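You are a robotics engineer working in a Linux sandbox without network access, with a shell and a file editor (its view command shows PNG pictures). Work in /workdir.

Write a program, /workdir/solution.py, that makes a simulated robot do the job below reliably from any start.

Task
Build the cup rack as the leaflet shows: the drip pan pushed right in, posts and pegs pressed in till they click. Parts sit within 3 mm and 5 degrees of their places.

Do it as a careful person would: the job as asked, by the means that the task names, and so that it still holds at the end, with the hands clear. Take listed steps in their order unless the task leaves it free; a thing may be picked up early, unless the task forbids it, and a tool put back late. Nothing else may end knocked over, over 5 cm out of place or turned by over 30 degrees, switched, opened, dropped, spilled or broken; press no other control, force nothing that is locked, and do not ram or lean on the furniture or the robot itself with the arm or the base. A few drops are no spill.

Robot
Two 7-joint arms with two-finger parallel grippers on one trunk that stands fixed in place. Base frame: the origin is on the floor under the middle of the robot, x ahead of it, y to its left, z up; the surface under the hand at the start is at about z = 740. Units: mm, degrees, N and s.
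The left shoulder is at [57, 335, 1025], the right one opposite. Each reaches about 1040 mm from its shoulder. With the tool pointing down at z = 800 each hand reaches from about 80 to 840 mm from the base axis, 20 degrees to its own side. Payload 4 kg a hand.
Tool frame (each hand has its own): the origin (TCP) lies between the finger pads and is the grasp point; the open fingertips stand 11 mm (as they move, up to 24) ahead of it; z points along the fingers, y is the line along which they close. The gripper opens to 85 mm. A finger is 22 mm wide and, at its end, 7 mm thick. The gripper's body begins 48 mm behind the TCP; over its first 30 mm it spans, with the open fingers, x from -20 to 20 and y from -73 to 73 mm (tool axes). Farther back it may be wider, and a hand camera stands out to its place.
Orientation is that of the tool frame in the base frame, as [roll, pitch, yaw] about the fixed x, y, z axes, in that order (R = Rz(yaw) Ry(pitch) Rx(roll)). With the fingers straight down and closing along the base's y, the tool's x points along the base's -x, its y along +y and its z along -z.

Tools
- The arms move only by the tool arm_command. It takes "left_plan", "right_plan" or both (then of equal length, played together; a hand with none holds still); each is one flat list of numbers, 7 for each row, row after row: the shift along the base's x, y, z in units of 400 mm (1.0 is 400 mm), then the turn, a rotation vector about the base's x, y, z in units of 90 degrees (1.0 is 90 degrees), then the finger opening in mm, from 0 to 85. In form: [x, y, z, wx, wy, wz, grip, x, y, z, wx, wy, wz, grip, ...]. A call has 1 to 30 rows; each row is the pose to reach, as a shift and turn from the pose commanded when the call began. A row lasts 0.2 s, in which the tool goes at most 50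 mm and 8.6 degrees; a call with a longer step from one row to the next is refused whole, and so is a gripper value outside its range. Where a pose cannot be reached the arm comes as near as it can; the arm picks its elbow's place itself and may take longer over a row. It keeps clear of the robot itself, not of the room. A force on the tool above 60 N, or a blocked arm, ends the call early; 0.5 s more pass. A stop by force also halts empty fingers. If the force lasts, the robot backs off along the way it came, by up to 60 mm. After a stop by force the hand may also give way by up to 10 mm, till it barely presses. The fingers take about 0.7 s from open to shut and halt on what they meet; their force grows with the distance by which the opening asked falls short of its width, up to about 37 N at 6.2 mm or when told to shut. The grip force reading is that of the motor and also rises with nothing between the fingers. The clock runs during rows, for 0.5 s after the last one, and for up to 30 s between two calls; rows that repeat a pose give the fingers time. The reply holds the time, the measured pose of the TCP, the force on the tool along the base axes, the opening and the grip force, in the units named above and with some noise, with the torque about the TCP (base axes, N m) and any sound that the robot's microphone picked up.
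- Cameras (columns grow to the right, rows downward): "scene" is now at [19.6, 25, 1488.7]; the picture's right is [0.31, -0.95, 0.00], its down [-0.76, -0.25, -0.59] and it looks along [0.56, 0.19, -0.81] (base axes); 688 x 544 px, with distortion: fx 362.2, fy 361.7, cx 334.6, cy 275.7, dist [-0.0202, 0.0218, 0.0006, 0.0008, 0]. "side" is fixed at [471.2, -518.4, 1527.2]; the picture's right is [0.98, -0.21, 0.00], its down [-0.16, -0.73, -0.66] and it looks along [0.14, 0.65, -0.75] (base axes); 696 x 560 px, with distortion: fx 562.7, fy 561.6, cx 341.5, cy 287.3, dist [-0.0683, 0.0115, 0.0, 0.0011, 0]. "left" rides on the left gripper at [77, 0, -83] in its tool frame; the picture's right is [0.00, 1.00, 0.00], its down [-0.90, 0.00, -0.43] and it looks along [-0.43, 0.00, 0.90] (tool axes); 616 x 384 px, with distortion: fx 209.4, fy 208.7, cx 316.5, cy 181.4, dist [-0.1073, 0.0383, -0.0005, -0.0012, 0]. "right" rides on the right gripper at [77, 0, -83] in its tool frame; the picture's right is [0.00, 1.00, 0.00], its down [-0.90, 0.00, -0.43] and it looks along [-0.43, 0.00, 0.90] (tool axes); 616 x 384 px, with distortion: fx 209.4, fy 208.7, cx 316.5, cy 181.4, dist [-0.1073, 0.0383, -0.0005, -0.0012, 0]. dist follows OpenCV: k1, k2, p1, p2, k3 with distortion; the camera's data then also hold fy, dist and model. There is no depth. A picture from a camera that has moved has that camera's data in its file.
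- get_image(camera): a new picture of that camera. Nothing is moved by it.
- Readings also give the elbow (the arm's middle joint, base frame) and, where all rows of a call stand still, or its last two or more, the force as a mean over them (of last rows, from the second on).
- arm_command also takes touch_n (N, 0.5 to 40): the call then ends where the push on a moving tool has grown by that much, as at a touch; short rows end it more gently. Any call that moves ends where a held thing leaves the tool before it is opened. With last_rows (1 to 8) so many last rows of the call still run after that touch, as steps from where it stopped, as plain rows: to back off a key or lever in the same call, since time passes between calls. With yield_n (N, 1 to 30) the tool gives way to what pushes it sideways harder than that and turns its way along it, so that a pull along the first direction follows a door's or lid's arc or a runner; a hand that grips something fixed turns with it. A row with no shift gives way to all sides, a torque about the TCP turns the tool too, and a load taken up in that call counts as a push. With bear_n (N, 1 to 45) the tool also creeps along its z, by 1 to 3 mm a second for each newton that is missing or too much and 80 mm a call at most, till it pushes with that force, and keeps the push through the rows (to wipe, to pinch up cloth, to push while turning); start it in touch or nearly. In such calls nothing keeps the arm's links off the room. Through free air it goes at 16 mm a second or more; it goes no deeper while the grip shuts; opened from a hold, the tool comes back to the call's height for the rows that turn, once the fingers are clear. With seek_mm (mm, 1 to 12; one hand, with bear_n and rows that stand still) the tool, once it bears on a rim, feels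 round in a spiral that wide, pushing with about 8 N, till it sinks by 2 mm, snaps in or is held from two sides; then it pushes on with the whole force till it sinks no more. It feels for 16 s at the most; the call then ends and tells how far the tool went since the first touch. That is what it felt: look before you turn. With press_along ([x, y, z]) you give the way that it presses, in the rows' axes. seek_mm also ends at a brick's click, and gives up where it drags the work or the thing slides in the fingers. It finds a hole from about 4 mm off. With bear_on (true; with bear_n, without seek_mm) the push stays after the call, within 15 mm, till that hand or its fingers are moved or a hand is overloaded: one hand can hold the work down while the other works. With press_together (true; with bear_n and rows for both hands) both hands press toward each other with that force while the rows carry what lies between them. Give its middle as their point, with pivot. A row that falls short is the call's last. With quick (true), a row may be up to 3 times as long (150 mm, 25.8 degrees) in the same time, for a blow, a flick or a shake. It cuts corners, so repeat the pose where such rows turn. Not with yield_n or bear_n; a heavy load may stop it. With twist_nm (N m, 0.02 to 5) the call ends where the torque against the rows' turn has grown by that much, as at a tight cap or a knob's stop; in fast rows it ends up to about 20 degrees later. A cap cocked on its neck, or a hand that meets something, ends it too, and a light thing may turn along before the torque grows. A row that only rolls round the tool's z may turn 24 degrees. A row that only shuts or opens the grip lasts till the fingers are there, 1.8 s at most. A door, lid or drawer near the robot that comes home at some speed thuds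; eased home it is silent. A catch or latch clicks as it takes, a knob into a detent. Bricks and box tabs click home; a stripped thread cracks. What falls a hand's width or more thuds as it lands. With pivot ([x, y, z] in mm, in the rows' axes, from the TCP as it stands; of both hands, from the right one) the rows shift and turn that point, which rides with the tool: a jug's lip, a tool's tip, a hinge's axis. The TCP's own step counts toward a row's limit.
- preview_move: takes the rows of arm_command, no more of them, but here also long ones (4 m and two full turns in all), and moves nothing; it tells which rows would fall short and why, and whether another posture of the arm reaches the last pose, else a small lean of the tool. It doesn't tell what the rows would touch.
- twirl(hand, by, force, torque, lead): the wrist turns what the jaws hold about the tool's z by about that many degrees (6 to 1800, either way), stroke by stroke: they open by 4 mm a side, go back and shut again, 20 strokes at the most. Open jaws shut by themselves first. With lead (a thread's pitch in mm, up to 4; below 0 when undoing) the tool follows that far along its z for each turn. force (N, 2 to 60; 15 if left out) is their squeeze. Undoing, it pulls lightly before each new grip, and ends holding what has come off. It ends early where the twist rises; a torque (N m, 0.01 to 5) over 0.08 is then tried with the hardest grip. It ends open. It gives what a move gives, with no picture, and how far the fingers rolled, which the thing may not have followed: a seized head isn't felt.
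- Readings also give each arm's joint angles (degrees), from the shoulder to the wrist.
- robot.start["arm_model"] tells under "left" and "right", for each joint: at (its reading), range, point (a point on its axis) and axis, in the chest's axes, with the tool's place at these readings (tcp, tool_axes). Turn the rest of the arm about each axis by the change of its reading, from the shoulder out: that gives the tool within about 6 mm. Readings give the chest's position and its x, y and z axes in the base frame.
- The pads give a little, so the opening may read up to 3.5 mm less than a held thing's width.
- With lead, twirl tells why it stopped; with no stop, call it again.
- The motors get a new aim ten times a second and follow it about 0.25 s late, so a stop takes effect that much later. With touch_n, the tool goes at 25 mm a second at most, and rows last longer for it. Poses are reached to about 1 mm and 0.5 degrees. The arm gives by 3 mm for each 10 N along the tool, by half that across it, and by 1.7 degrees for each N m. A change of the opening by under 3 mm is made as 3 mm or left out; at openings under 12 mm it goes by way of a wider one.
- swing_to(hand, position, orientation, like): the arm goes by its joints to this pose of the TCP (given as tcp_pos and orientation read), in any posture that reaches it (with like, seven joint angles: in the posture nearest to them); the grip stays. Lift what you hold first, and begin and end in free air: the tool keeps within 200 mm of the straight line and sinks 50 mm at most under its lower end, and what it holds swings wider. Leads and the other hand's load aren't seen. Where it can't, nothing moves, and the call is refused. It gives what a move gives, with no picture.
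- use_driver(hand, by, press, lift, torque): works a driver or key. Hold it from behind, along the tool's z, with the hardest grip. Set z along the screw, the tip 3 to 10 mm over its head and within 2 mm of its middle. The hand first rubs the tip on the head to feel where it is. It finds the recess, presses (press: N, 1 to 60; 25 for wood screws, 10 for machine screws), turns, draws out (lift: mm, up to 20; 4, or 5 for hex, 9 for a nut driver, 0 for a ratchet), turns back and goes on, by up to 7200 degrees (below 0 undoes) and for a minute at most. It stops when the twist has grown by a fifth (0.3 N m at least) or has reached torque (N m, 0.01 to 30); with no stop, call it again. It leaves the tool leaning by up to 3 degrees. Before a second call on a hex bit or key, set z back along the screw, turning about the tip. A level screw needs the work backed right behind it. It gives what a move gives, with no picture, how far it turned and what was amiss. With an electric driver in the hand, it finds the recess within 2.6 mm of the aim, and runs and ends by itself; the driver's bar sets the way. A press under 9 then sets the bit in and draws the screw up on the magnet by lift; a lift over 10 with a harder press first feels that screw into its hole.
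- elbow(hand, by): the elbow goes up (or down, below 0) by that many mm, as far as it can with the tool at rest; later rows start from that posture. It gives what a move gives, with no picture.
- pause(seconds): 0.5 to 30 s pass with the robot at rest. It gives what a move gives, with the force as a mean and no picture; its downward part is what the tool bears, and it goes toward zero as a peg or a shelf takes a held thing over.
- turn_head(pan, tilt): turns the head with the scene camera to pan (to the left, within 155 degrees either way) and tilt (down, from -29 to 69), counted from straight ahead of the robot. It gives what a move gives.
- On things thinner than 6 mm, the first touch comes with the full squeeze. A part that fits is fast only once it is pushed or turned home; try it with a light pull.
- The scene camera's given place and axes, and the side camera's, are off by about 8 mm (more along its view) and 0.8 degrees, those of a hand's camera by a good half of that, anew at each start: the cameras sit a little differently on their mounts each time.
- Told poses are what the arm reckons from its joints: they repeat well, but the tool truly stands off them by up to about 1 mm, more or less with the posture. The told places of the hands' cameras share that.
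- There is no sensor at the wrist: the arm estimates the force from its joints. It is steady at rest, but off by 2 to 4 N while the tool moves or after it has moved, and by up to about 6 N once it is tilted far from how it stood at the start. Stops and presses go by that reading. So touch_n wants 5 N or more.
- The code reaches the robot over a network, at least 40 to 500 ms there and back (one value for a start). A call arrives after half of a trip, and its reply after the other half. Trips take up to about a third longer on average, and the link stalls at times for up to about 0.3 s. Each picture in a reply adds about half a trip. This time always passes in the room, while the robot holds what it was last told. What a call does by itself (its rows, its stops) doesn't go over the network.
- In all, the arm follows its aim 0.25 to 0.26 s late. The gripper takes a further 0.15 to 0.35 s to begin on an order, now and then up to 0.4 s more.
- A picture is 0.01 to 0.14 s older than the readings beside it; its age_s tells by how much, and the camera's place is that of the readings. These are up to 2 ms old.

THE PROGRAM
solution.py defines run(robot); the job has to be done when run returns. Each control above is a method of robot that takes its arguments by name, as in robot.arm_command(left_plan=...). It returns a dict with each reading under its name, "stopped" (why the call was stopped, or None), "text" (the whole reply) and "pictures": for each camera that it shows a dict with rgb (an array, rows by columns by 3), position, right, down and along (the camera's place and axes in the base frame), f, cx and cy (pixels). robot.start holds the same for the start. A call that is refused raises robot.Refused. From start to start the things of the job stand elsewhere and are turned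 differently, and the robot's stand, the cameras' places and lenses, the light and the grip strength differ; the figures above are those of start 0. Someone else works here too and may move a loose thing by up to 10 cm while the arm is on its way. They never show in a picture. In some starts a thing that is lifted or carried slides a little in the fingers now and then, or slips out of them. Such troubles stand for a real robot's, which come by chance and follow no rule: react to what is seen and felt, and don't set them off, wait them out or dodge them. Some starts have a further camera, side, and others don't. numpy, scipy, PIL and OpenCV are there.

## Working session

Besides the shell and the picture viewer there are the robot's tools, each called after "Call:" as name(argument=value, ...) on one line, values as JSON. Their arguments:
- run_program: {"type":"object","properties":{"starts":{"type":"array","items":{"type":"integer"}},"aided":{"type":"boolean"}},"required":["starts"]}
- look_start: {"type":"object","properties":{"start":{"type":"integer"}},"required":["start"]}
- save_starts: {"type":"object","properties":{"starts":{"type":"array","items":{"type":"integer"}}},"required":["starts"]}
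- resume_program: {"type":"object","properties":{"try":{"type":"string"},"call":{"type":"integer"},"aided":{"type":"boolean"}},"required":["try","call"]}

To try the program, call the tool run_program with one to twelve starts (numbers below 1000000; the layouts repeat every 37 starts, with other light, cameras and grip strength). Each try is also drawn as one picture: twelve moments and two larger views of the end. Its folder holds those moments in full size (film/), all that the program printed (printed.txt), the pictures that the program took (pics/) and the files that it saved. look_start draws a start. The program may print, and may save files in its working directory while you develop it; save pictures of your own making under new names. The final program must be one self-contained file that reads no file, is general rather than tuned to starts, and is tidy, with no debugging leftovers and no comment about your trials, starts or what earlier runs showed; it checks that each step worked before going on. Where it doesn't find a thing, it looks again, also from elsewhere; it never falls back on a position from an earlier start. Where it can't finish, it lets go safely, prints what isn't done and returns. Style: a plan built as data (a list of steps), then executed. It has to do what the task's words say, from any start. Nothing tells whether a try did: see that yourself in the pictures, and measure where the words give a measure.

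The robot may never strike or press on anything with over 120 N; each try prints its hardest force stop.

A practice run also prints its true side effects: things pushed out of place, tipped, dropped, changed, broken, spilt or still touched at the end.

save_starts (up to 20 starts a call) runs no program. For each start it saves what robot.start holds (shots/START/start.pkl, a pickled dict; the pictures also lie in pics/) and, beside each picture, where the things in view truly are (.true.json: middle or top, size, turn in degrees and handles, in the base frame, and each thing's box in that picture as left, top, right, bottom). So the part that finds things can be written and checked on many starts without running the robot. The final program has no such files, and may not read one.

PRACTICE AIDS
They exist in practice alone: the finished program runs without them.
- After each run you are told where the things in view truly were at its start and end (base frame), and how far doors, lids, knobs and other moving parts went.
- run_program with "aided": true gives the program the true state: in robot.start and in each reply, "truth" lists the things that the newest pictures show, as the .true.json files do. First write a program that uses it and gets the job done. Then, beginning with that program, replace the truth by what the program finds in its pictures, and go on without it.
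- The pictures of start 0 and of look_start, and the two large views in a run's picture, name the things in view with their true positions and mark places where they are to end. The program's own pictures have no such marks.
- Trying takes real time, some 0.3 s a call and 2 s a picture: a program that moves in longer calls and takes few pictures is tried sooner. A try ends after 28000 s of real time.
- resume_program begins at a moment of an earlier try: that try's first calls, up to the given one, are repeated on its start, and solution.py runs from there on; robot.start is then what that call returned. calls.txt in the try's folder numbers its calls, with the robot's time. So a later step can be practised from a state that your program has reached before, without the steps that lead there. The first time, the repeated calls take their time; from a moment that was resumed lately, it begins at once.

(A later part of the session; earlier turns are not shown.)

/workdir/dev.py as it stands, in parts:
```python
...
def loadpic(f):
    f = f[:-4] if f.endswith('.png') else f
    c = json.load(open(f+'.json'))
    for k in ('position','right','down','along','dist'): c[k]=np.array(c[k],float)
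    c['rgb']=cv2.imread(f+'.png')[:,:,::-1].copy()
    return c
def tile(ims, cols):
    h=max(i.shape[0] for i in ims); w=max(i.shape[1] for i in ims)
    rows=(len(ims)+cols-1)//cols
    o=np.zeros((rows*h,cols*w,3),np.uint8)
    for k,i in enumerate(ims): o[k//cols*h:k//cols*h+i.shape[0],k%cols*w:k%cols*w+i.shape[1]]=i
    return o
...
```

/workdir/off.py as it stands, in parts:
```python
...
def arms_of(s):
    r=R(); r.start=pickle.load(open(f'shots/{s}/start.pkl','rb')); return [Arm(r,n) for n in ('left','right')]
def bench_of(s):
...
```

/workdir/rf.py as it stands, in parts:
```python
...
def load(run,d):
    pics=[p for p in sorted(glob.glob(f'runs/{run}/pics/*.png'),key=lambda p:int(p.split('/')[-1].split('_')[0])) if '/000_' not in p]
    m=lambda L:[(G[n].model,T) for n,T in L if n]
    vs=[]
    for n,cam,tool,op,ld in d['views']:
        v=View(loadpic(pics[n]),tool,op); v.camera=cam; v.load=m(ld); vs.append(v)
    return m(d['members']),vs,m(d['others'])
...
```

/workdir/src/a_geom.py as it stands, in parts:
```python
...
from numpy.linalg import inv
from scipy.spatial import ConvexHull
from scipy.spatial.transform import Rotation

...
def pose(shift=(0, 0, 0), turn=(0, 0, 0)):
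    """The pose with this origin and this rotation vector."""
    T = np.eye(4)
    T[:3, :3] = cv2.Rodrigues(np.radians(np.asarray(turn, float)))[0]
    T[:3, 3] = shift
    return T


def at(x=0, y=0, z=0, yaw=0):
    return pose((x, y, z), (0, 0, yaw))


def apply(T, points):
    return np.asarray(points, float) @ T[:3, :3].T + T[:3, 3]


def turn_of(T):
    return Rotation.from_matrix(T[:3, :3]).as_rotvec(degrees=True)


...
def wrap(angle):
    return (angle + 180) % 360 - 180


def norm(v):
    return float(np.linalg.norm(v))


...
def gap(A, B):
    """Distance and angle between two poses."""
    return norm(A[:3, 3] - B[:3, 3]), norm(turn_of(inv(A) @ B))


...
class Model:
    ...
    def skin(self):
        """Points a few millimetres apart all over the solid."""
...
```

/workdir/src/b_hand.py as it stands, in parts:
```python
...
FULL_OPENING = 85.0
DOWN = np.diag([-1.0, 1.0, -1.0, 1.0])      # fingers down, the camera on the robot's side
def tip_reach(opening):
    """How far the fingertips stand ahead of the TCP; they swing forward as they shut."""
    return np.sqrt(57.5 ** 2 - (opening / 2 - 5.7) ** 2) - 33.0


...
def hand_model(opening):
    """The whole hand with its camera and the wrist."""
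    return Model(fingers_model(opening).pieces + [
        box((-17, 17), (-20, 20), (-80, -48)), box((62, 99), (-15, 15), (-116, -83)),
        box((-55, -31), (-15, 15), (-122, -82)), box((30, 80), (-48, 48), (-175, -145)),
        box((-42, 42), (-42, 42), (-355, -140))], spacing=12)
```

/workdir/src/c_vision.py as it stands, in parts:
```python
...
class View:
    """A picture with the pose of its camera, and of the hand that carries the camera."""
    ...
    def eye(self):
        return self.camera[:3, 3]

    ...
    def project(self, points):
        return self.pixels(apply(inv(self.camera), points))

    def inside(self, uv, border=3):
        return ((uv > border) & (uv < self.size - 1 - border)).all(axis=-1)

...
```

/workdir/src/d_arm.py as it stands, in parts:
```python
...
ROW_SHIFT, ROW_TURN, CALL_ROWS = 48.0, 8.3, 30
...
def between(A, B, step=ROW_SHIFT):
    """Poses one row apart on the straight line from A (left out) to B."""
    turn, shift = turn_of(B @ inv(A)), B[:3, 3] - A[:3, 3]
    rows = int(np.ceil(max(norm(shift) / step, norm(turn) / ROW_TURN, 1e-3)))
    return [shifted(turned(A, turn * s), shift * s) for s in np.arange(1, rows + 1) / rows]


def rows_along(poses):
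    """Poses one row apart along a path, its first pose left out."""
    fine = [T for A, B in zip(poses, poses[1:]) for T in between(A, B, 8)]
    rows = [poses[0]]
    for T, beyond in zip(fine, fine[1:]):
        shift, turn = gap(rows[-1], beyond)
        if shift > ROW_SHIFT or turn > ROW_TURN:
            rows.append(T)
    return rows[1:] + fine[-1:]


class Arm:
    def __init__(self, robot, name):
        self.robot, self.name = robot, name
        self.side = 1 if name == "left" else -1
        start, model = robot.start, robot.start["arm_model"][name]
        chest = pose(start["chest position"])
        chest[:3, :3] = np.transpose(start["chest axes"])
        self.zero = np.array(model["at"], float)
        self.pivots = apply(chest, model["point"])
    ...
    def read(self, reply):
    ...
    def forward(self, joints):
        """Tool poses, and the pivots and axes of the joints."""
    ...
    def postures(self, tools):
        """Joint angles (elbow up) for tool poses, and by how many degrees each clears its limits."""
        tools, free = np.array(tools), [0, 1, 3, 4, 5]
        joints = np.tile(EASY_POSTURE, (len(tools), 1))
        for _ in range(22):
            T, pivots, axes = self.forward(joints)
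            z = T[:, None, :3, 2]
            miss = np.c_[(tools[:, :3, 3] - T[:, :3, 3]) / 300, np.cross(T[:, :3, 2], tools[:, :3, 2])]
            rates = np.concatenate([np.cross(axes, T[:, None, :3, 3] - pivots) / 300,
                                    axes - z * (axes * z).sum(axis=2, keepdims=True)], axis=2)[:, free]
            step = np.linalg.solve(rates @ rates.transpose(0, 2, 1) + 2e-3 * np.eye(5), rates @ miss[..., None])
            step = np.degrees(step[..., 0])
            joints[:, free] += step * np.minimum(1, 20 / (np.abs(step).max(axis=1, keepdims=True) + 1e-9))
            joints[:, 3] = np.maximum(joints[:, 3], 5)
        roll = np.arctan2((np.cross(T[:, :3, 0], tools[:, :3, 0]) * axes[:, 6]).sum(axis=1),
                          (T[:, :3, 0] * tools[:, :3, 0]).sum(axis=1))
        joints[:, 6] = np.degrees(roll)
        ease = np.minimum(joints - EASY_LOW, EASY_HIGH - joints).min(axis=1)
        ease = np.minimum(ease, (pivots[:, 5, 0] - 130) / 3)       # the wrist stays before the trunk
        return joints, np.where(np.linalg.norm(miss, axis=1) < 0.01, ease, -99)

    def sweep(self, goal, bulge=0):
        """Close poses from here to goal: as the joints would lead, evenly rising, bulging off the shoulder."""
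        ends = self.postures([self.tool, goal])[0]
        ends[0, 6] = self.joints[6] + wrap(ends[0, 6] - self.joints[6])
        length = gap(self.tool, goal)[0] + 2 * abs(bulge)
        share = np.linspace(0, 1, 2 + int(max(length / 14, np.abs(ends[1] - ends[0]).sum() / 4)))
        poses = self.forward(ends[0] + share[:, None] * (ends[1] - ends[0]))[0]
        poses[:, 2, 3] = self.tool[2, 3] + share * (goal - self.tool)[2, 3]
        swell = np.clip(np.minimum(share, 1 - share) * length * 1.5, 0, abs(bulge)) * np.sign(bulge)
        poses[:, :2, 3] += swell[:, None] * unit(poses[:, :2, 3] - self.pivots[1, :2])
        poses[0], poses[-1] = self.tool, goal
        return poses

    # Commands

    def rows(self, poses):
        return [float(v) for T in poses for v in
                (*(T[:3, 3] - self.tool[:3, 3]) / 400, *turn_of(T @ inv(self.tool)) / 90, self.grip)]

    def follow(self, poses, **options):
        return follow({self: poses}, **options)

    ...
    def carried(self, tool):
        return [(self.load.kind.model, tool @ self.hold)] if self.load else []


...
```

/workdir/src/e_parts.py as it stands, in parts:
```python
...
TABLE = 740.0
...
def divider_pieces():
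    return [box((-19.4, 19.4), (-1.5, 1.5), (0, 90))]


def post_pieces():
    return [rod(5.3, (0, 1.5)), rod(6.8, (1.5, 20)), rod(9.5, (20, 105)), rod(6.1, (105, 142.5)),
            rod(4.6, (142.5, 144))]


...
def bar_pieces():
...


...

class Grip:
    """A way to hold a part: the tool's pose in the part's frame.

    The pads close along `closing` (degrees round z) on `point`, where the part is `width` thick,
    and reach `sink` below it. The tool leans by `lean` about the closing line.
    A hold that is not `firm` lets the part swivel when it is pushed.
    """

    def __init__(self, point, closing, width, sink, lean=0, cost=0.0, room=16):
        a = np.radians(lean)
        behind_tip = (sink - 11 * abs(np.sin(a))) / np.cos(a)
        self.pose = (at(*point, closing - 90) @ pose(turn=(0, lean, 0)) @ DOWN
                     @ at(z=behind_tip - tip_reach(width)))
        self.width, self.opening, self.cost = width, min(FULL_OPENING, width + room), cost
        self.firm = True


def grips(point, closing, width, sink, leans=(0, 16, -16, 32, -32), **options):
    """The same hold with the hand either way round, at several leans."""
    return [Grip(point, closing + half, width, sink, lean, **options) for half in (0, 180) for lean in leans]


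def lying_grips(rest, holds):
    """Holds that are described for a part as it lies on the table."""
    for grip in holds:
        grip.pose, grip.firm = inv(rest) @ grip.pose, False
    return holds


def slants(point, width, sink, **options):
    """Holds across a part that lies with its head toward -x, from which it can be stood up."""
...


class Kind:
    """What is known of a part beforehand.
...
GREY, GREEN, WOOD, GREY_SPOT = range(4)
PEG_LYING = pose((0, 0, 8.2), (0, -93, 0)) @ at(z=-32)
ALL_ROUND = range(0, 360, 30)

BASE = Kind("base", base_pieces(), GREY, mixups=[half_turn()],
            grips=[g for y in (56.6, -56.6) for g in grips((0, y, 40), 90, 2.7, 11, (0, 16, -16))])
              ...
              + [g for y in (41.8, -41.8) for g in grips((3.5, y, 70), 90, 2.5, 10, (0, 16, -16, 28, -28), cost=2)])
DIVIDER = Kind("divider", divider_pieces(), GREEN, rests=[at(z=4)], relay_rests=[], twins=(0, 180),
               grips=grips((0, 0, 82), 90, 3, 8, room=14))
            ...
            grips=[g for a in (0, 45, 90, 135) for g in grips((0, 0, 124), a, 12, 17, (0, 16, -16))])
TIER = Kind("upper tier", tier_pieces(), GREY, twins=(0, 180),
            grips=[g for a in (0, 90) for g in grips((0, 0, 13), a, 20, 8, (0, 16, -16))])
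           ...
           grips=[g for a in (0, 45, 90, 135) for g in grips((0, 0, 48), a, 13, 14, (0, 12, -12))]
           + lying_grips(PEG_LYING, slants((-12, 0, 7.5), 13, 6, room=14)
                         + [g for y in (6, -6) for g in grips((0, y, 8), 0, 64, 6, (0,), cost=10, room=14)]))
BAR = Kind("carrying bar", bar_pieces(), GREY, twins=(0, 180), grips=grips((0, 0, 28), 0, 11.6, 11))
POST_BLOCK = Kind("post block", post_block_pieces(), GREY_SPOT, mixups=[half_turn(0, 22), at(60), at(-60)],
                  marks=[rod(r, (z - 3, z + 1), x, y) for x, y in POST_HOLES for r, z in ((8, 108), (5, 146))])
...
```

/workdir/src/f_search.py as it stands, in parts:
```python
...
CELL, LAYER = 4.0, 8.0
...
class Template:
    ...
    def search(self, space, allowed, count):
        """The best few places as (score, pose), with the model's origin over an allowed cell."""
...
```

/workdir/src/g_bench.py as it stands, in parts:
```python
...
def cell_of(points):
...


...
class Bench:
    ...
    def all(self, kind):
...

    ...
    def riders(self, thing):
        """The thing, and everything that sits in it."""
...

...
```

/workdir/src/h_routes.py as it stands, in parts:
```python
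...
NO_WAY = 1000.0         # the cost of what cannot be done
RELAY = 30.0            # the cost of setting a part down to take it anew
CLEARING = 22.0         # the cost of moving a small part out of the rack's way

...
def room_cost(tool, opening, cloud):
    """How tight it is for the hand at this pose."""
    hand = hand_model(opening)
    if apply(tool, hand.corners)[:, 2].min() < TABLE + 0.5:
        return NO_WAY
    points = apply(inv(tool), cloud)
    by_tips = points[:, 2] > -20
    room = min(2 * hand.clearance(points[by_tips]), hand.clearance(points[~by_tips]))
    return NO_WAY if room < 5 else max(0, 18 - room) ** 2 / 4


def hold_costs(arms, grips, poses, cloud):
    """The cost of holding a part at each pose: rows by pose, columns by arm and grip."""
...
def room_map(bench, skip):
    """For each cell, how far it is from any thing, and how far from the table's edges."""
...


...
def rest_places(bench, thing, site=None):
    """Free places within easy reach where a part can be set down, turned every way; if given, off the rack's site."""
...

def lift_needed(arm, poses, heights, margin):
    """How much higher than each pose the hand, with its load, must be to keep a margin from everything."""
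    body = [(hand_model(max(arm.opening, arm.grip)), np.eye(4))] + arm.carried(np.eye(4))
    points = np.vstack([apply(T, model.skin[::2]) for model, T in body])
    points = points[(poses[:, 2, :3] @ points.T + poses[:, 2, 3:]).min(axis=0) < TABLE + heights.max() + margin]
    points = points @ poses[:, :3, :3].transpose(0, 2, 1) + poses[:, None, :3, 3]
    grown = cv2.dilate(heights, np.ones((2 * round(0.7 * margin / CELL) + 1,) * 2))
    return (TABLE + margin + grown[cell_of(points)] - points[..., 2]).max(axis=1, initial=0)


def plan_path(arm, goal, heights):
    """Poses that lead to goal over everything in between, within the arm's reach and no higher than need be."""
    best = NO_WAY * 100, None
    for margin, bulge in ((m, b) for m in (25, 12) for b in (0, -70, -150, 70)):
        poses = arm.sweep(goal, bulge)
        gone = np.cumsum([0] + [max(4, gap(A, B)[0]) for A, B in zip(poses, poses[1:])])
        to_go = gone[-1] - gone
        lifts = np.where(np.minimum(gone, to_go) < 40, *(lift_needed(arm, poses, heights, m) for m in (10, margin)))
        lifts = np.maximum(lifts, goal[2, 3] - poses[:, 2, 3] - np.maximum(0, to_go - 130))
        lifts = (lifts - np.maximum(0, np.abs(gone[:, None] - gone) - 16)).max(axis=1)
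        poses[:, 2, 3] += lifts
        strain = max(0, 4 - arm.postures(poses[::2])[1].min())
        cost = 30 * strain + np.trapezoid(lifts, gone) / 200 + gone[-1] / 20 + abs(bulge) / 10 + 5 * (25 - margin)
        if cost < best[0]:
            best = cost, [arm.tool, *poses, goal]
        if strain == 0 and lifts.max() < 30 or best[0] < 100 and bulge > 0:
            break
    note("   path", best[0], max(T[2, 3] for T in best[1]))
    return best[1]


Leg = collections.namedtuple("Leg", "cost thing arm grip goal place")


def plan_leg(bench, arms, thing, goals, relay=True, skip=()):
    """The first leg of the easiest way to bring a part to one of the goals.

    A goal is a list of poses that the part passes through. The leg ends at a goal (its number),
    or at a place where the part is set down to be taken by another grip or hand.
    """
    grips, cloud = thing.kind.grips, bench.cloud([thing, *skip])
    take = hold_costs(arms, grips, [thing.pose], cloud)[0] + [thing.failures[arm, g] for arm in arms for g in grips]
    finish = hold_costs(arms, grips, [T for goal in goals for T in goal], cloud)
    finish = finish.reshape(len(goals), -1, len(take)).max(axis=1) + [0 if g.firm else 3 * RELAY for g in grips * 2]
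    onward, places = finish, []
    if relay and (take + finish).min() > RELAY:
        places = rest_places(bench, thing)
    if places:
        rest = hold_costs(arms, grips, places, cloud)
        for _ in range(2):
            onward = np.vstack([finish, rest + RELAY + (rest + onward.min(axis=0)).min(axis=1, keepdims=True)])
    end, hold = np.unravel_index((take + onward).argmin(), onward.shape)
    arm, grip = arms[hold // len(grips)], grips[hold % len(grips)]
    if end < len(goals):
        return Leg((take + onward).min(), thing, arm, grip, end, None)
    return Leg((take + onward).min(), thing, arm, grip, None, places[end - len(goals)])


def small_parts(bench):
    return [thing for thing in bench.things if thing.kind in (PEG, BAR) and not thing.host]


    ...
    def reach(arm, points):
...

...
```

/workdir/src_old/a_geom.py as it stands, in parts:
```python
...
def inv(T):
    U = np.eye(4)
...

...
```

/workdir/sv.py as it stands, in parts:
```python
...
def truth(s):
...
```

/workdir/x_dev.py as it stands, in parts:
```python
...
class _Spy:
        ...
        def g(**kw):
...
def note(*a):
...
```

```bash
cd /workdir && ls benches runs | tr '\n' ' ' | cut -c1-900; echo; cat sv.py | head -30; python3 - <<'E'
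from t12 import *
import collections
print(collections.Counter((t['tilt'],t['centre'][2]) for k in range(37) for t in truth(k) if t['name']=='cup peg'))
print(collections.Counter((t['name'],t['tilt'],t['centre'][2]) for k in range(37) for t in truth(k) if t['name']!='cup peg' and 'centre' in t and 'tilt' in t))
ims=[]
for k in (6,13,14,29,33,36):
    p=glob.glob(f'shots/{k}/pics/*.png'); 
    blk=bench_of(k).all(POST_BLOCK)[0]; c=apply(blk.pose,[0,-50,0])
    best=None
    for f in p:
        v=View(loadpic(f)); uv=v.project(c[None])[0]; d=norm(v.eye-c)/v.focal[0]
        if v.inside(uv,30) and (best is None or d<best[0]): best=d,v,uv,f
    d,v,uv,f=best; r=150/d
    im=cv2.getRectSubPix(v.rgb,(int(2*r),int(2*r)),tuple(map(float,uv)))[:,:,::-1]
    im=cv2.resize(im,(420,420),interpolation=cv2.INTER_CUBIC); cv2.putText(im,str(k)+f[-9:-4],(3,18),0,.6,(0,255,255),2); ims.append(im)
cv2.imwrite('v/a.png',tile(ims,3))
E
```

```text
benches: 0.pkl 1.pkl 2.pkl 3.pkl 4.pkl 5.pkl  runs: 003_start0 004_start0 005_start0 006_start0 007_start0 007_start1 007_start2 007_start3 007_start4 007_start5 008_start0 008_start2 009_start0 009_start2 010_start0 010_start2 010_start4 010_start5 011_start0 011_start12 011_start2 011_start20 011_start5 011_start9 012_start12 012_start4 012_start5 012_start9 

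# survey data of earlier runs, with the truth
from dev import *
import re
globals().update(src('a_geom','b_hand','c_vision','e_parts','f_search'))
CAM=np.eye(4); CAM[:3,:3]=Rotation.from_matrix(np.array([[0,1,0],[-0.903,0,-0.4298],[-0.4298,0,0.903]]).T).as_matrix(); CAM[:3,3]=[77,0,-83.7]
class A:
    def __init__(s,n): s.name=n; s.mount_error=np.eye(4)
def survey(run,n=14):
    arms={k:A(k) for k in ('left','right')}; out=[]
    for f in sorted(glob.glob(f'/workdir/runs/{run}/pics/*.png')):
        if '/000_' in f or len(out)>=n: continue
        v=View(loadpic(f),opening=85); v.tool=v.told@inv(CAM); v.arm=arms[f.split('_')[-1][:-4]]; v.name=f[-13:]; out.append(v)
    return out
def truth(s):
    seen={}
    for f in glob.glob(f'/workdir/shots/{s%37}/pics/*.true.json'):
        for t in json.load(open(f))['things']: seen[(t['name'],tuple(t.get('centre',[0])))]=t
    return list(seen.values())
Counter({(93, 748.0): 103, (0, 782.0): 8})
Counter({('rack post', 0, 816.0): 148, ('carrying bar', 0, 757.0): 74, ('cup rack base', 0, 768.0): 37, ('drip pan', 0, 755.0): 37, ('saucer comb', 0, 763.0): 37, ('chopstick holder', 0, 780.0): 37, ('divider', 0, 789.0): 37, ('upper tier', 0, 752.0): 37, ('post block', 0, 752.0): 26, ('slotted block', 0, 752.0): 8, ('sealing ring', 0, 754.0): 2, ('water filter base', 0, 764.0): 1})
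```

View /workdir/v/a.png

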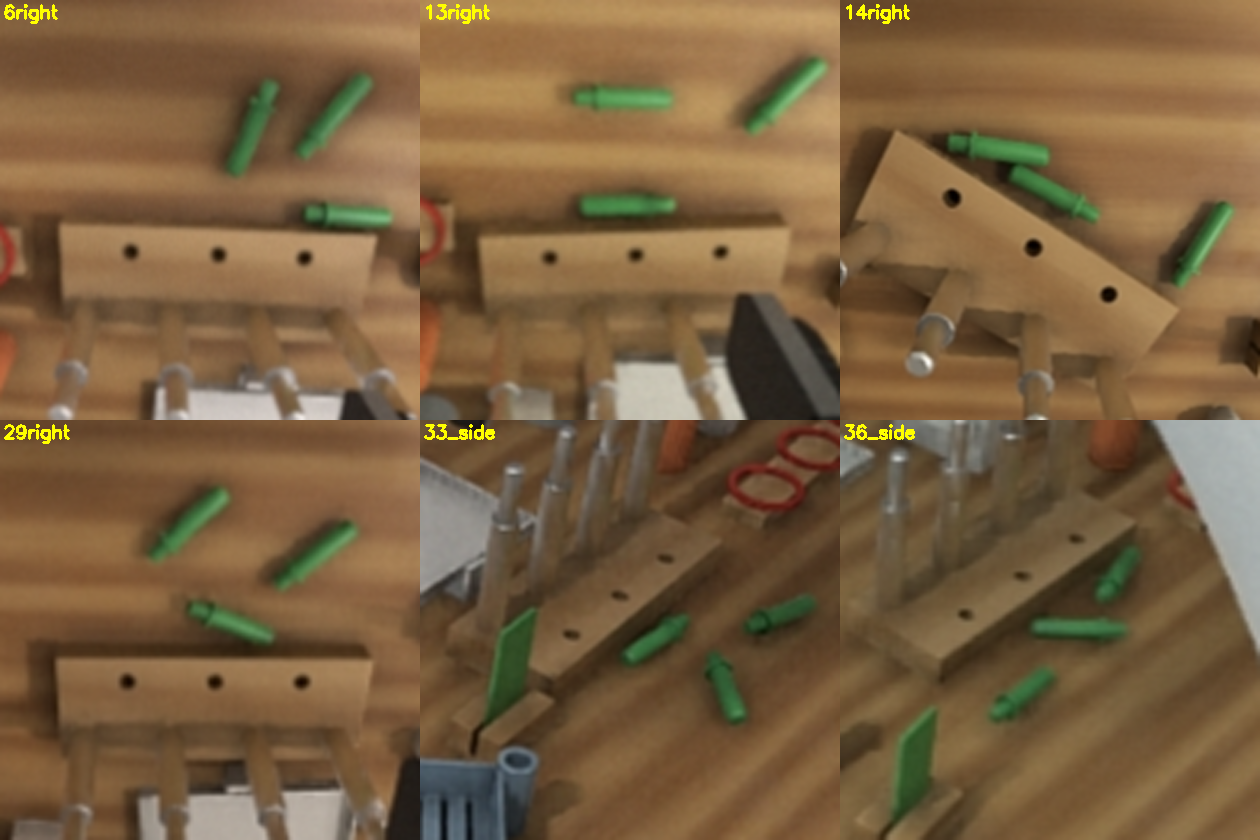

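```bash
cd /workdir && python3 - <<'E'
from t12 import *
L,Rr=arms_of(5)
np.set_printoptions(precision=0,suppress=True)
print(L.length,L.hand_length)
for a,j in ((Rr,[86.2,68.4,16.4,43.4,29.7,86.8,-114.3]),(L,[-58,27,-33,76,15,80,115])):
    T,p,_=a.forward(np.array([j])); print(T[0,:3,3],T[0,:3,2]*100,p[0,[1,3,5]])
import re,collections
sc=collections.defaultdict(list)
for f in glob.glob('runs/012*/log.txt'):
    for l in open(f):
        m=re.search(r's (locate|hold|check) ([a-z ]+?) (\d\.\d\d) \[[^\]]*\]( (\d\.\d\d))?',l)
        if m: sc[m[1],m[2]].append(max(float(m[3]),float(m[5] or 0)))
for k in sorted(sc): v=sorted(sc[k]); print(k,len(v),v[:4],np.median(v))
E
grep -h "travel right" runs/012_start*/log.txt | awk '{gsub(/[\[\]]/,""); if ($6>100) print}' | cut -c1-120 | head -20
```

```text
735.286826371126 309.5000323101812
[363. 230. 860.] [ 64. -37. -67.] [[  66. -330. 1025.]
 [  92.   61. 1178.]
 [ 165.  346. 1068.]]
[ 441.  627. 1045.] [   1.    2. -100.] [[  55.  333. 1025.]
 [ 154.  493. 1401.]
 [ 437.  622. 1355.]]
('check', 'base') 11 [0.41, 0.62, 0.63, 0.64] 0.71
('check', 'carrying bar') 15 [0.16, 0.68, 0.72, 0.76] 0.77
('check', 'chopstick holder') 4 [0.76, 0.76, 0.81, 0.82] 0.785
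('check', 'divider block') 11 [0.69, 0.69, 0.71, 0.71] 0.72
('check', 'drip pan') 2 [0.26, 0.81] 0.535
('check', 'peg') 21 [0.67, 0.7, 0.71, 0.71] 0.74
('check', 'post block') 11 [0.75, 0.75, 0.76, 0.79] 0.8
('check', 'rider divider') 4 [0.72, 0.72, 0.78, 0.79] 0.75
('check', 'rider post') 20 [0.66, 0.67, 0.68, 0.68] 0.705
('check', 'saucer comb') 2 [0.83, 0.84] 0.835
('check', 'upper tier') 5 [0.82, 0.82, 0.82, 0.85] 0.82
('hold', 'base') 9 [0.33, 0.64, 0.67, 0.73] 0.74
('hold', 'carrying bar') 18 [0.56, 0.61, 0.63, 0.66] 0.69
('hold', 'chopstick holder') 12 [0.66, 0.67, 0.72, 0.72] 0.775
('hold', 'divider') 12 [0.58, 0.59, 0.61, 0.63] 0.69
('hold', 'drip pan') 18 [0.68, 0.69, 0.69, 0.69] 0.76
('hold', 'peg') 62 [0.38, 0.52, 0.53, 0.53] 0.6
('hold', 'post') 48 [0.54, 0.55, 0.55, 0.58] 0.68
('hold', 'saucer comb') 12 [0.66, 0.71, 0.72, 0.72] 0.745
('hold', 'upper tier') 12 [0.64, 0.67, 0.69, 0.73] 0.75
('locate', 'base') 98 [0.41, 0.5, 0.58, 0.62] 0.77
('locate', 'carrying bar') 7 [0.13, 0.69, 0.72, 0.72] 0.72
('locate', 'chopstick holder') 17 [0.69, 0.71, 0.72, 0.72] 0.77
('locate', 'divider') 4 [0.67, 0.71, 0.73, 0.77] 0.72
('locate', 'drip pan') 11 [0.08, 0.76, 0.79, 0.81] 0.84
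('locate', 'peg') 44 [0.6, 0.61, 0.62, 0.63] 0.68
('locate', 'post') 16 [0.61, 0.73, 0.74, 0.74] 0.76
('locate', 'saucer comb') 4 [0.8, 0.81, 0.82, 0.87] 0.815
('locate', 'upper tier') 49 [0.61, 0.61, 0.62, 0.63] 0.74
#24 55s travel right 558.6 141.4 855.4 (1.26 0.23) 52.1 55.8 6.3 54.4 10.4 62.9 -66.7
#31 69s travel right 356.0 156.1 820.6 (1.18 0.60) 33.9 45.7 -31.6 93.6 22.7 33.2 17.1
#163 349s travel right 337.5 119.8 935.6 (0.71 0.19) 35.0 30.2 -26.8 93.6 6.4 46.1 29.2
#165 352s travel right 338.5 280.3 882.3 (1.44 0.24) 52.0 49.7 -21.4 65.5 11.6 53.3 20.5
#180 379s travel right 298.0 283.6 955.4 (0.73 0.38) 55.4 44.4 -22.1 62.0 11.0 62.3 16.5
#221 464s travel right 237.6 267.8 957.7 (0.66 0.43) 55.8 57.0 -56.2 48.2 44.4 90.9 86.0
#261 553s travel right 355.2 268.5 960.3 (0.40 0.47) 43.7 48.2 -37.7 59.3 22.7 65.0 16.1
#326 703s travel right 469.6 102.7 858.5 (0.75 0.38) 58.1 49.2 24.2 68.7 -20.1 65.9 -3.0
#333 713s travel right 470.0 100.8 834.5 (1.50 0.24) 58.3 50.7 24.5 71.0 -21.4 62.5 -2.2
#362 775s travel right 469.6 101.1 858.5 (0.58 0.47) 31.6 52.6 -32.4 66.7 27.3 68.3 56.7
#370 788s travel right 295.6 222.0 989.1 (103.20 72.86) 57.6 43.5 0.7 51.9 0.3 84.3 -13.6
#32 60s travel right 336.6 159.5 789.2 (0.81 0.15) 37.7 59.5 -48.9 80.2 50.8 62.4 83.4
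#290 518s travel right 324.6 159.8 828.1 (1.29 0.29) 56.6 50.7 -36.6 93.6 71.4 64.6 52.0
#370 692s travel right 355.2 186.9 785.1 (0.48 0.38) 54.2 54.2 -12.4 71.6 12.7 55.2 81.2
#408 766s travel right 521.4 143.5 841.5 (1.03 0.57) 39.8 60.2 -17.2 47.6 15.6 74.1 102.6
#45 82s travel right 264.6 309.1 795.5 (0.96 0.37) 62.7 53.9 -13.3 73.4 7.8 38.0 15.5
#51 89s travel right 351.3 240.1 834.0 (0.77 0.39) 49.5 48.5 -17.3 77.5 7.0 41.4 26.1
#60 102s travel right 276.7 199.8 806.4 (0.53 0.26) 88.4 55.7 27.8 69.4 -9.1 64.6 -106.9
#184 312s travel right 471.3 177.0 960.6 (0.88 0.39) 55.7 43.7 -2.8 59.5 16.1 67.7 -58.2
#222 389s travel right 362.7 230.0 827.1 (33.03 0.25) 86.2 68.4 16.4 43.4 29.7 86.8 -114.3
```

```bash
cd /workdir && rm -rf src_old && cp -r src src_old && python3 - <<'E'
def sub(p, a, b, n=1):
    s=open(p).read(); assert s.count(a)>=1,(p,a[:60]); open(p,'w').write(s.replace(a,b) if n==0 else s.replace(a,b,n))
def cut(p, a, z, b):
    s=open(p).read(); i=s.index(a); j=s.index(z,i) if z else len(s); open(p,'w').write(s[:i]+b+s[j:])

sub('src/a_geom.py','from scipy.spatial import ConvexHull\n','from scipy.sparse import coo_matrix\nfrom scipy.sparse.csgraph import dijkstra\nfrom scipy.spatial import ConvexHull, KDTree\n')

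# ---- arms
p='src/d_arm.py'
cut(p,'def rows_along','class Arm','''def rows_along(poses, step=ROW_SHIFT):
    """Poses one row apart along a path, its first pose left out."""
    fine = [T for A, B in zip(poses, poses[1:]) for T in between(A, B, 8)]
    rows = [poses[0]]
    for T, beyond in zip(fine, fine[1:]):
        shift, turn = gap(rows[-1], beyond)
        if shift > step or turn > ROW_TURN:
            rows.append(T)
    return rows[1:] + fine[-1:]


''')
sub(p,'''        ease = np.minimum(ease, (pivots[:, 5, 0] - 130) / 3)       # the wrist stays before the trunk
''','''        off_shoulder = np.linalg.norm(pivots[:, 5, :2] - self.pivots[1, :2] * [1, -1], axis=1) - 190
        off_trunk = pivots[:, 5, 0] - 130
        ease = np.minimum(ease, np.minimum(off_shoulder, off_trunk) / 3)
''')
cut(p,'    def sweep','    # Commands','''    def sweep(self, goal, shares=np.linspace(0, 1, 40)):
        """Poses at these shares of the way to goal, as the joints would lead, but evenly rising."""
        ends = self.postures([self.tool, goal])[0]
        ends[0, 6] = self.joints[6] + wrap(ends[0, 6] - self.joints[6])
        poses = self.forward(ends[0] + shares[:, None] * (ends[1] - ends[0]))[0]
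        poses[:, 2, 3] = self.tool[2, 3] + shares * (goal - self.tool)[2, 3]
        poses[shares == 0], poses[shares == 1] = self.tool, goal
        return poses

    def level_sweep(self, goal, shares):
        """The same, but turning about the vertical and tilting no more than it has to."""
        poses = self.sweep(goal)
        yaw = sum(turn_of(B @ inv(A))[2] for A, B in zip(poses, poses[1:]))
        tilt = turn_of(at(yaw=-yaw) @ goal @ inv(self.tool))
        poses = self.sweep(goal, shares)
        poses[:, :3, :3] = [(at(yaw=s * yaw) @ pose(turn=s * tilt) @ self.tool)[:3, :3] for s in shares]
        return poses

''')

# ---- parts
p='src/e_parts.py'
cut(p,'class Grip:','def lying_grips','''class Grip:
    """A way to hold a part: the tool's pose in the part's frame.

    The pads close along `closing` (degrees round z) on `point`, where the part is `width` thick,
    and reach `sink` below it. The tool leans by `lean` about the closing line. For more reach it
    may come tipped by `tip` across that line; the part then squares itself with the pads.
    A hold that is not `firm` lets the part swivel when it is pushed.
    """

    def __init__(self, point, closing, width, sink, lean=0, tip=0, cost=0.0, room=16):
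        a = np.radians(lean)
        behind_tip = (sink - 11 * abs(np.sin(a))) / np.cos(a)
        self.pose, square = (at(*point, closing - 90) @ pose(turn=(angle, 0, 0)) @ pose(turn=(0, lean, 0)) @ DOWN
                             @ at(z=behind_tip - tip_reach(width)) for angle in (tip, 0))
        self.hold = inv(square)
        self.width, self.opening, self.cost = width, min(FULL_OPENING, width + room), cost
        self.firm = True


def grips(point, closing, width, sink, leans=(0, 16, -16, 32, -32), **options):
    """The same hold with the hand either way round, at several leans."""
    return [Grip(point, closing + half, width, sink, lean, **options) for half in (0, 180) for lean in leans]


''')
sub(p,"grip.pose, grip.firm = inv(rest) @ grip.pose, False","grip.pose, grip.hold, grip.firm = inv(rest) @ grip.pose, grip.hold @ rest, False")
sub(p,'''PEG_LYING = pose((0, 0, 8.2), (0, -93, 0)) @ at(z=-32)
''','''PEG_LYING = pose((0, 0, 8.2), (0, -93, 0)) @ at(z=-32)
POST_LYING = pose((0, 0, 9.5), (0, -90, 0)) @ at(z=-72)
DIVIDER_FLAT = pose((0, 0, 1.5), (0, -90, 0)) @ at(z=-45, yaw=90)
''')
cut(p,'DIVIDER = Kind','TIER = Kind','''DIVIDER = Kind("divider", divider_pieces(), GREEN, twins=(0, 180), rests=[at(z=4), DIVIDER_FLAT],
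               relay_rests=[DIVIDER_FLAT],
               grips=grips((0, 0, 82), 90, 3, 8, room=14)
               + lying_grips(DIVIDER_FLAT, slants((-30, 0, 2), 38.8, 1.2)))
POST = Kind("post", post_pieces(), GREY_SPOT, twins=ALL_ROUND, rests=[POST_LYING], mixups=[pose((0, 0, 125), (180, 0, 0))],
            grips=[g for a in (0, 45, 90, 135) for g in grips((0, 0, 124), a, 12, 17, (0, 16, -16))]
            + lying_grips(POST_LYING, slants((-5, 0, 9.5), 19, 7.5)))
''')
cut(p,'           + lying_grips(PEG_LYING','POST_BLOCK = Kind','''           + lying_grips(PEG_LYING, slants((-12, 0, 7.5), 13, 6, room=12)
                         + [g for x in (-25, 6) for g in grips((x, 0, 7.5), 90, 13, 6, (0,), cost=5, room=9)]
                         + [g for y in (7, -7) for g in grips((0, y, 8), 0, 64, 6, (0,), cost=10, room=12)]))
BAR = Kind("carrying bar", bar_pieces(), GREY, twins=(0, 180),
           grips=grips((0, 0, 28), 0, 11.6, 11)
           + [g for tip in (14, -14) for g in grips((0, 0, 28), 0, 11.6, 11, (0,), tip=tip, cost=15)])
''')

# ---- routes
p='src/h_routes.py'
sub(p,'''    if apply(tool, hand.corners)[:, 2].min() < TABLE + 0.5:
        return NO_WAY
''','''    if apply(tool, hand.corners)[:, 2].min() < TABLE:
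        return NO_WAY
''')
sub(p,"    return NO_WAY if room < 5 else max(0, 18 - room) ** 2 / 4","    return min(NO_WAY, max(0, 18 - room) ** 2 / 4 + 8 * max(0, 6 - room) ** 2)")
cut(p,'def lift_needed','Leg = coll','''def lift_needed(arm, poses, heights, margin):
    """How much higher than each pose the hand, with its load, must be to keep a margin from everything."""
    body = [(hand_model(max(arm.opening, arm.grip)), np.eye(4))] + arm.carried(np.eye(4))
    points = np.vstack([apply(T, model.skin[::2]) for model, T in body]).astype(np.float32)
    grown = cv2.dilate(heights, np.ones((2 * round(0.7 * margin / CELL) + 1,) * 2))
    floor = TABLE + np.where(grown > 0, grown + margin, min(margin, SKIM))
    return np.array([(floor[cell_of(moved)] - moved[:, 2]).max() for moved in (apply(T, points) for T in poses)])


def profile(arm, goal, poses, from_start, to_goal, heights):
    """The heights for poses between here and goal: a load goes as low as it can, an empty hand stays up."""
    near_end = np.minimum(from_start, to_goal) < 40
    low = poses[:, 2, 3] + lift_needed(arm, poses, heights, 22)
    low[near_end] = poses[near_end, 2, 3] + lift_needed(arm, poses[near_end], heights, 10)
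    for end, distance in ((arm.tool, from_start), (goal, to_goal)):
        low = np.maximum(low, end[2, 3] - (SLOPE * np.maximum(0, distance - 16) if arm.load else np.maximum(0, distance - 130)))
    return low if arm.load else np.maximum(low, poses[:, 2, 3])


def find_way(arm, goal, sweep, heights, inside):
    """The cheapest way over a grid of places, as (cost, rows of x, y and the share of the turn)."""
    ends = np.array([arm.tool[:2, 3], goal[:2, 3]])
    spots = np.vstack([ends, np.mgrid[150:950:30, -780:880:30].reshape(2, -1).T])
    apart = np.linalg.norm(spots[:, None] - ends, axis=2)
    near = apart.sum(axis=1) < norm(ends[0] - ends[1]) + 450
    spots, apart = spots[near], apart[near]
    shares = np.r_[0, 1, apart[2:, 0] / apart[2:].sum(axis=1)]
    poses = sweep(goal, shares)
    poses[:, :2, 3] = spots
    poses[:, 2, 3] = profile(arm, goal, poses, *apart.T, heights)
    toll = 1 + np.maximum(0, 8 - arm.postures(poses)[1]) ** 2 / 8
    if arm.load:
        corners = np.array([apply(T @ arm.hold, arm.load.kind.model.corners) for T in poses])
        toll += (corners[..., 2].min(axis=1) - TABLE) / 20 + np.maximum(0, 90 - inside[cell_of(corners.mean(axis=1))]) / 10
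    a, b = KDTree(spots).query_pairs(70, output_type="ndarray").T
    costs = np.linalg.norm(poses[a, :3, 3] - poses[b, :3, 3], axis=1) * (toll[a] + toll[b]) / 2 + 1
    total, onward = dijkstra(coo_matrix((costs, (a, b)), (len(spots),) * 2), False, 1, True)
    chain = [0]
    while chain[-1] != 1:
        chain.append(onward[chain[-1]])
    return total[0], np.c_[spots, shares][chain]


def plan_path(arm, goal, bench):
    """Poses that lead to goal round or over everything in between, within the arm's reach."""
    heights, inside = bench.heights(bench.riders(arm.load) if arm.load else ()), room_map(bench, ())[1]
    best = np.inf, None
    for sweep in (arm.level_sweep, arm.sweep):
        cost, way = find_way(arm, goal, sweep, heights, inside)
        counts = np.maximum(np.linalg.norm(np.diff(way[:, :2], axis=0), axis=1) / 12, np.abs(np.diff(way[:, 2])) * 50)
        way = np.vstack([np.linspace(a, b, int(n) + 1, False) for a, b, n in zip(way, way[1:], counts)] + [way[-1]])
        poses = sweep(goal, way[:, 2])
        poses[:, :2, 3] = way[:, :2]
        gone = np.cumsum([0] + [max(4, norm(step)) for step in np.diff(way[:, :2], axis=0)])
        low = profile(arm, goal, poses, gone, gone[-1] - gone, heights)
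        poses[:, 2, 3] = (low - SLOPE * np.maximum(0, np.abs(gone[:, None] - gone) - 20)).max(axis=1)
        strain = max(0, 3 - arm.postures(poses)[1].min())
        if cost + 500 * strain < best[0]:
            best = cost + 500 * strain, [arm.tool, *poses, goal]
        note("   path", cost, strain, gone[-1], poses[:, 2, 3].max())
        if strain == 0 and gone[-1] < 1.25 * gap(arm.tool, goal)[0] + 200:
            break
    return best[1]


''')
sub(p,'''CLEARING = 22.0 ''','''SKIM = 12.0             # how far above the bare table a load is carried
SLOPE = 2.0             # how steeply a path rises and falls
CLEARING = 22.0 ''')
cut(p,'def plan_leg','def small_parts','''def plan_leg(bench, arms, thing, goals, relay=True, skip=(), firm=False):
    """The first leg of the easiest way to bring a part to one of the goals.

    A goal is a list of poses that the part passes through; a grip that is not firm stops after the
    second and leaves the rest to another. The leg ends at a goal (its number), or at a place where
    the part is set down to be taken by another grip or hand.
    """
    grips, cloud = thing.kind.grips, bench.cloud([*bench.riders(thing), *skip])
    take = hold_costs(arms, grips, [thing.pose], cloud)[0] + [thing.failures[arm, g] for arm in arms for g in grips]
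    finish = hold_costs(arms, grips, [T for goal in goals for T in goal], cloud).reshape(len(goals), -1, len(take))
    regrip = NO_WAY if firm else RELAY / 2 * (finish.shape[1] > 2)
    finish = np.where([g.firm for g in grips] * len(arms), finish.max(axis=1), finish[:, :2].max(axis=1) + regrip)
    onward, places = finish, []
    if relay and (take + finish).min() > RELAY:
        places = rest_places(bench, thing)
    if places:
        rest = hold_costs(arms, grips, places, cloud)
        for _ in range(2):
            onward = np.vstack([finish, rest + RELAY + (rest + onward.min(axis=0)).min(axis=1, keepdims=True)])
    end, hold = np.unravel_index((take + onward).argmin(), onward.shape)
    arm, grip = arms[hold // len(grips)], grips[hold % len(grips)]
    if end < len(goals):
        return Leg((take + onward).min(), thing, arm, grip, end, None)
    return Leg((take + onward).min(), thing, arm, grip, None, places[end - len(goals)])


''')
sub(p,"RELAY = 30.0            #","RELAY = 40.0            #")
E
grep -h -A3 "left hand): touch" runs/012_start5/log.txt | grep -E "lower|press" | head; grep -h -B1 "press" runs/012_start9/log.txt | grep -v "^--" | cut -c1-110 | sed -n 1,40p
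```

```text
#285 512s lower [-0.3 -0.4 -6.7] [-2.3 1.1 1.4]
#286 514s press 1.00 [-1.3 0.8 -1.0] [-4.9 3.7 23.4] True
#319 584s lower [0.6 -1.3 -4.1] [-1.5 0.2 0.4]
#320 587s press -2.02 [-0.4 -0.1 2.0] [-6.9 4.1 24.6] True
#355 656s lower [-0.2 -0.4 -5.4] [-1.1 0.7 0.7]
#356 659s press -0.11 [-1.0 0.6 0.1] [-5.9 4.1 25.6] True
#97 180s lower [0.6 0.5 -0.3] [0.9 -2.4 -1.0]
#97 180s press -2.54 [0.6 -2.5 -0.3] [0.9 -2.4 -1.0] False
#115 216s lower [0.3 0.2 -1.2] [1.2 1.5 4.6]
#115 216s press 0.73 [0.3 0.2 -0.7] [1.2 1.5 4.6] False
#132 244s lower [0.7 -0.2 -0.6] [-0.5 0.1 0.1]
#132 244s press 0.12 [0.7 -0.2 -0.1] [-0.5 0.1 0.1] False
#150 274s lower [0.1 0.4 -0.5] [2.1 -1.6 -0.6]
#150 274s press 0.52 [0.1 0.4 -0.5] [2.1 -1.6 -0.6] False
#169 305s   ! None {'heard': 'snap'}
#169 305s press -2.09 [-0.5 -0.0 2.1] [-4.9 5.6 29.6] True
#189 340s   ! None {'heard': 'snap'}
#189 340s press -2.00 [-0.8 -2.6 2.0] [-2.7 -2.9 29.1] True
#206 366s   ! None {'heard': 'snap'}
#206 366s press -1.91 [-0.4 -0.9 1.9] [-5.5 -1.9 28.8] True
#225 398s   ! None {'heard': 'snap'}
#225 398s press 0.29 [-0.1 -0.2 -0.3] [-5.4 -5.0 29.8] True
#242 427s lower [-0.2 -0.3 0.0] [0.2 0.5 0.0]
#243 430s press -0.02 [-0.3 -0.1 0.0] [-1.7 2.6 9.3] False
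#276 505s   ! None {'heard': 'snap'}
#276 505s press 1.26 [0.1 0.9 -1.3] [-4.6 4.5 24.1] True
#321 602s   ! stopped in row 3 (left hand): it sank and bears again, or is held from two sides; the commanded 
#322 604s press -0.28 [-0.1 0.2 0.3] [-3.5 5.6 24.7] True
#369 697s   ! None {'heard': 'snap'}
#369 697s press -0.17 [0.2 1.1 0.2] [-2.1 6.0 24.3] True
#386 723s lower [0.2 -0.3 -1.5] [-1.4 0.7 3.1]
#387 726s press 0.98 [-0.5 -0.1 -1.0] [-5.3 4.4 19.0] False
#404 754s lower [0.1 -0.3 -2.0] [-0.1 0.1 3.8]
#405 756s press -0.21 [0.3 0.4 0.2] [-1.3 2.3 20.6] False
```

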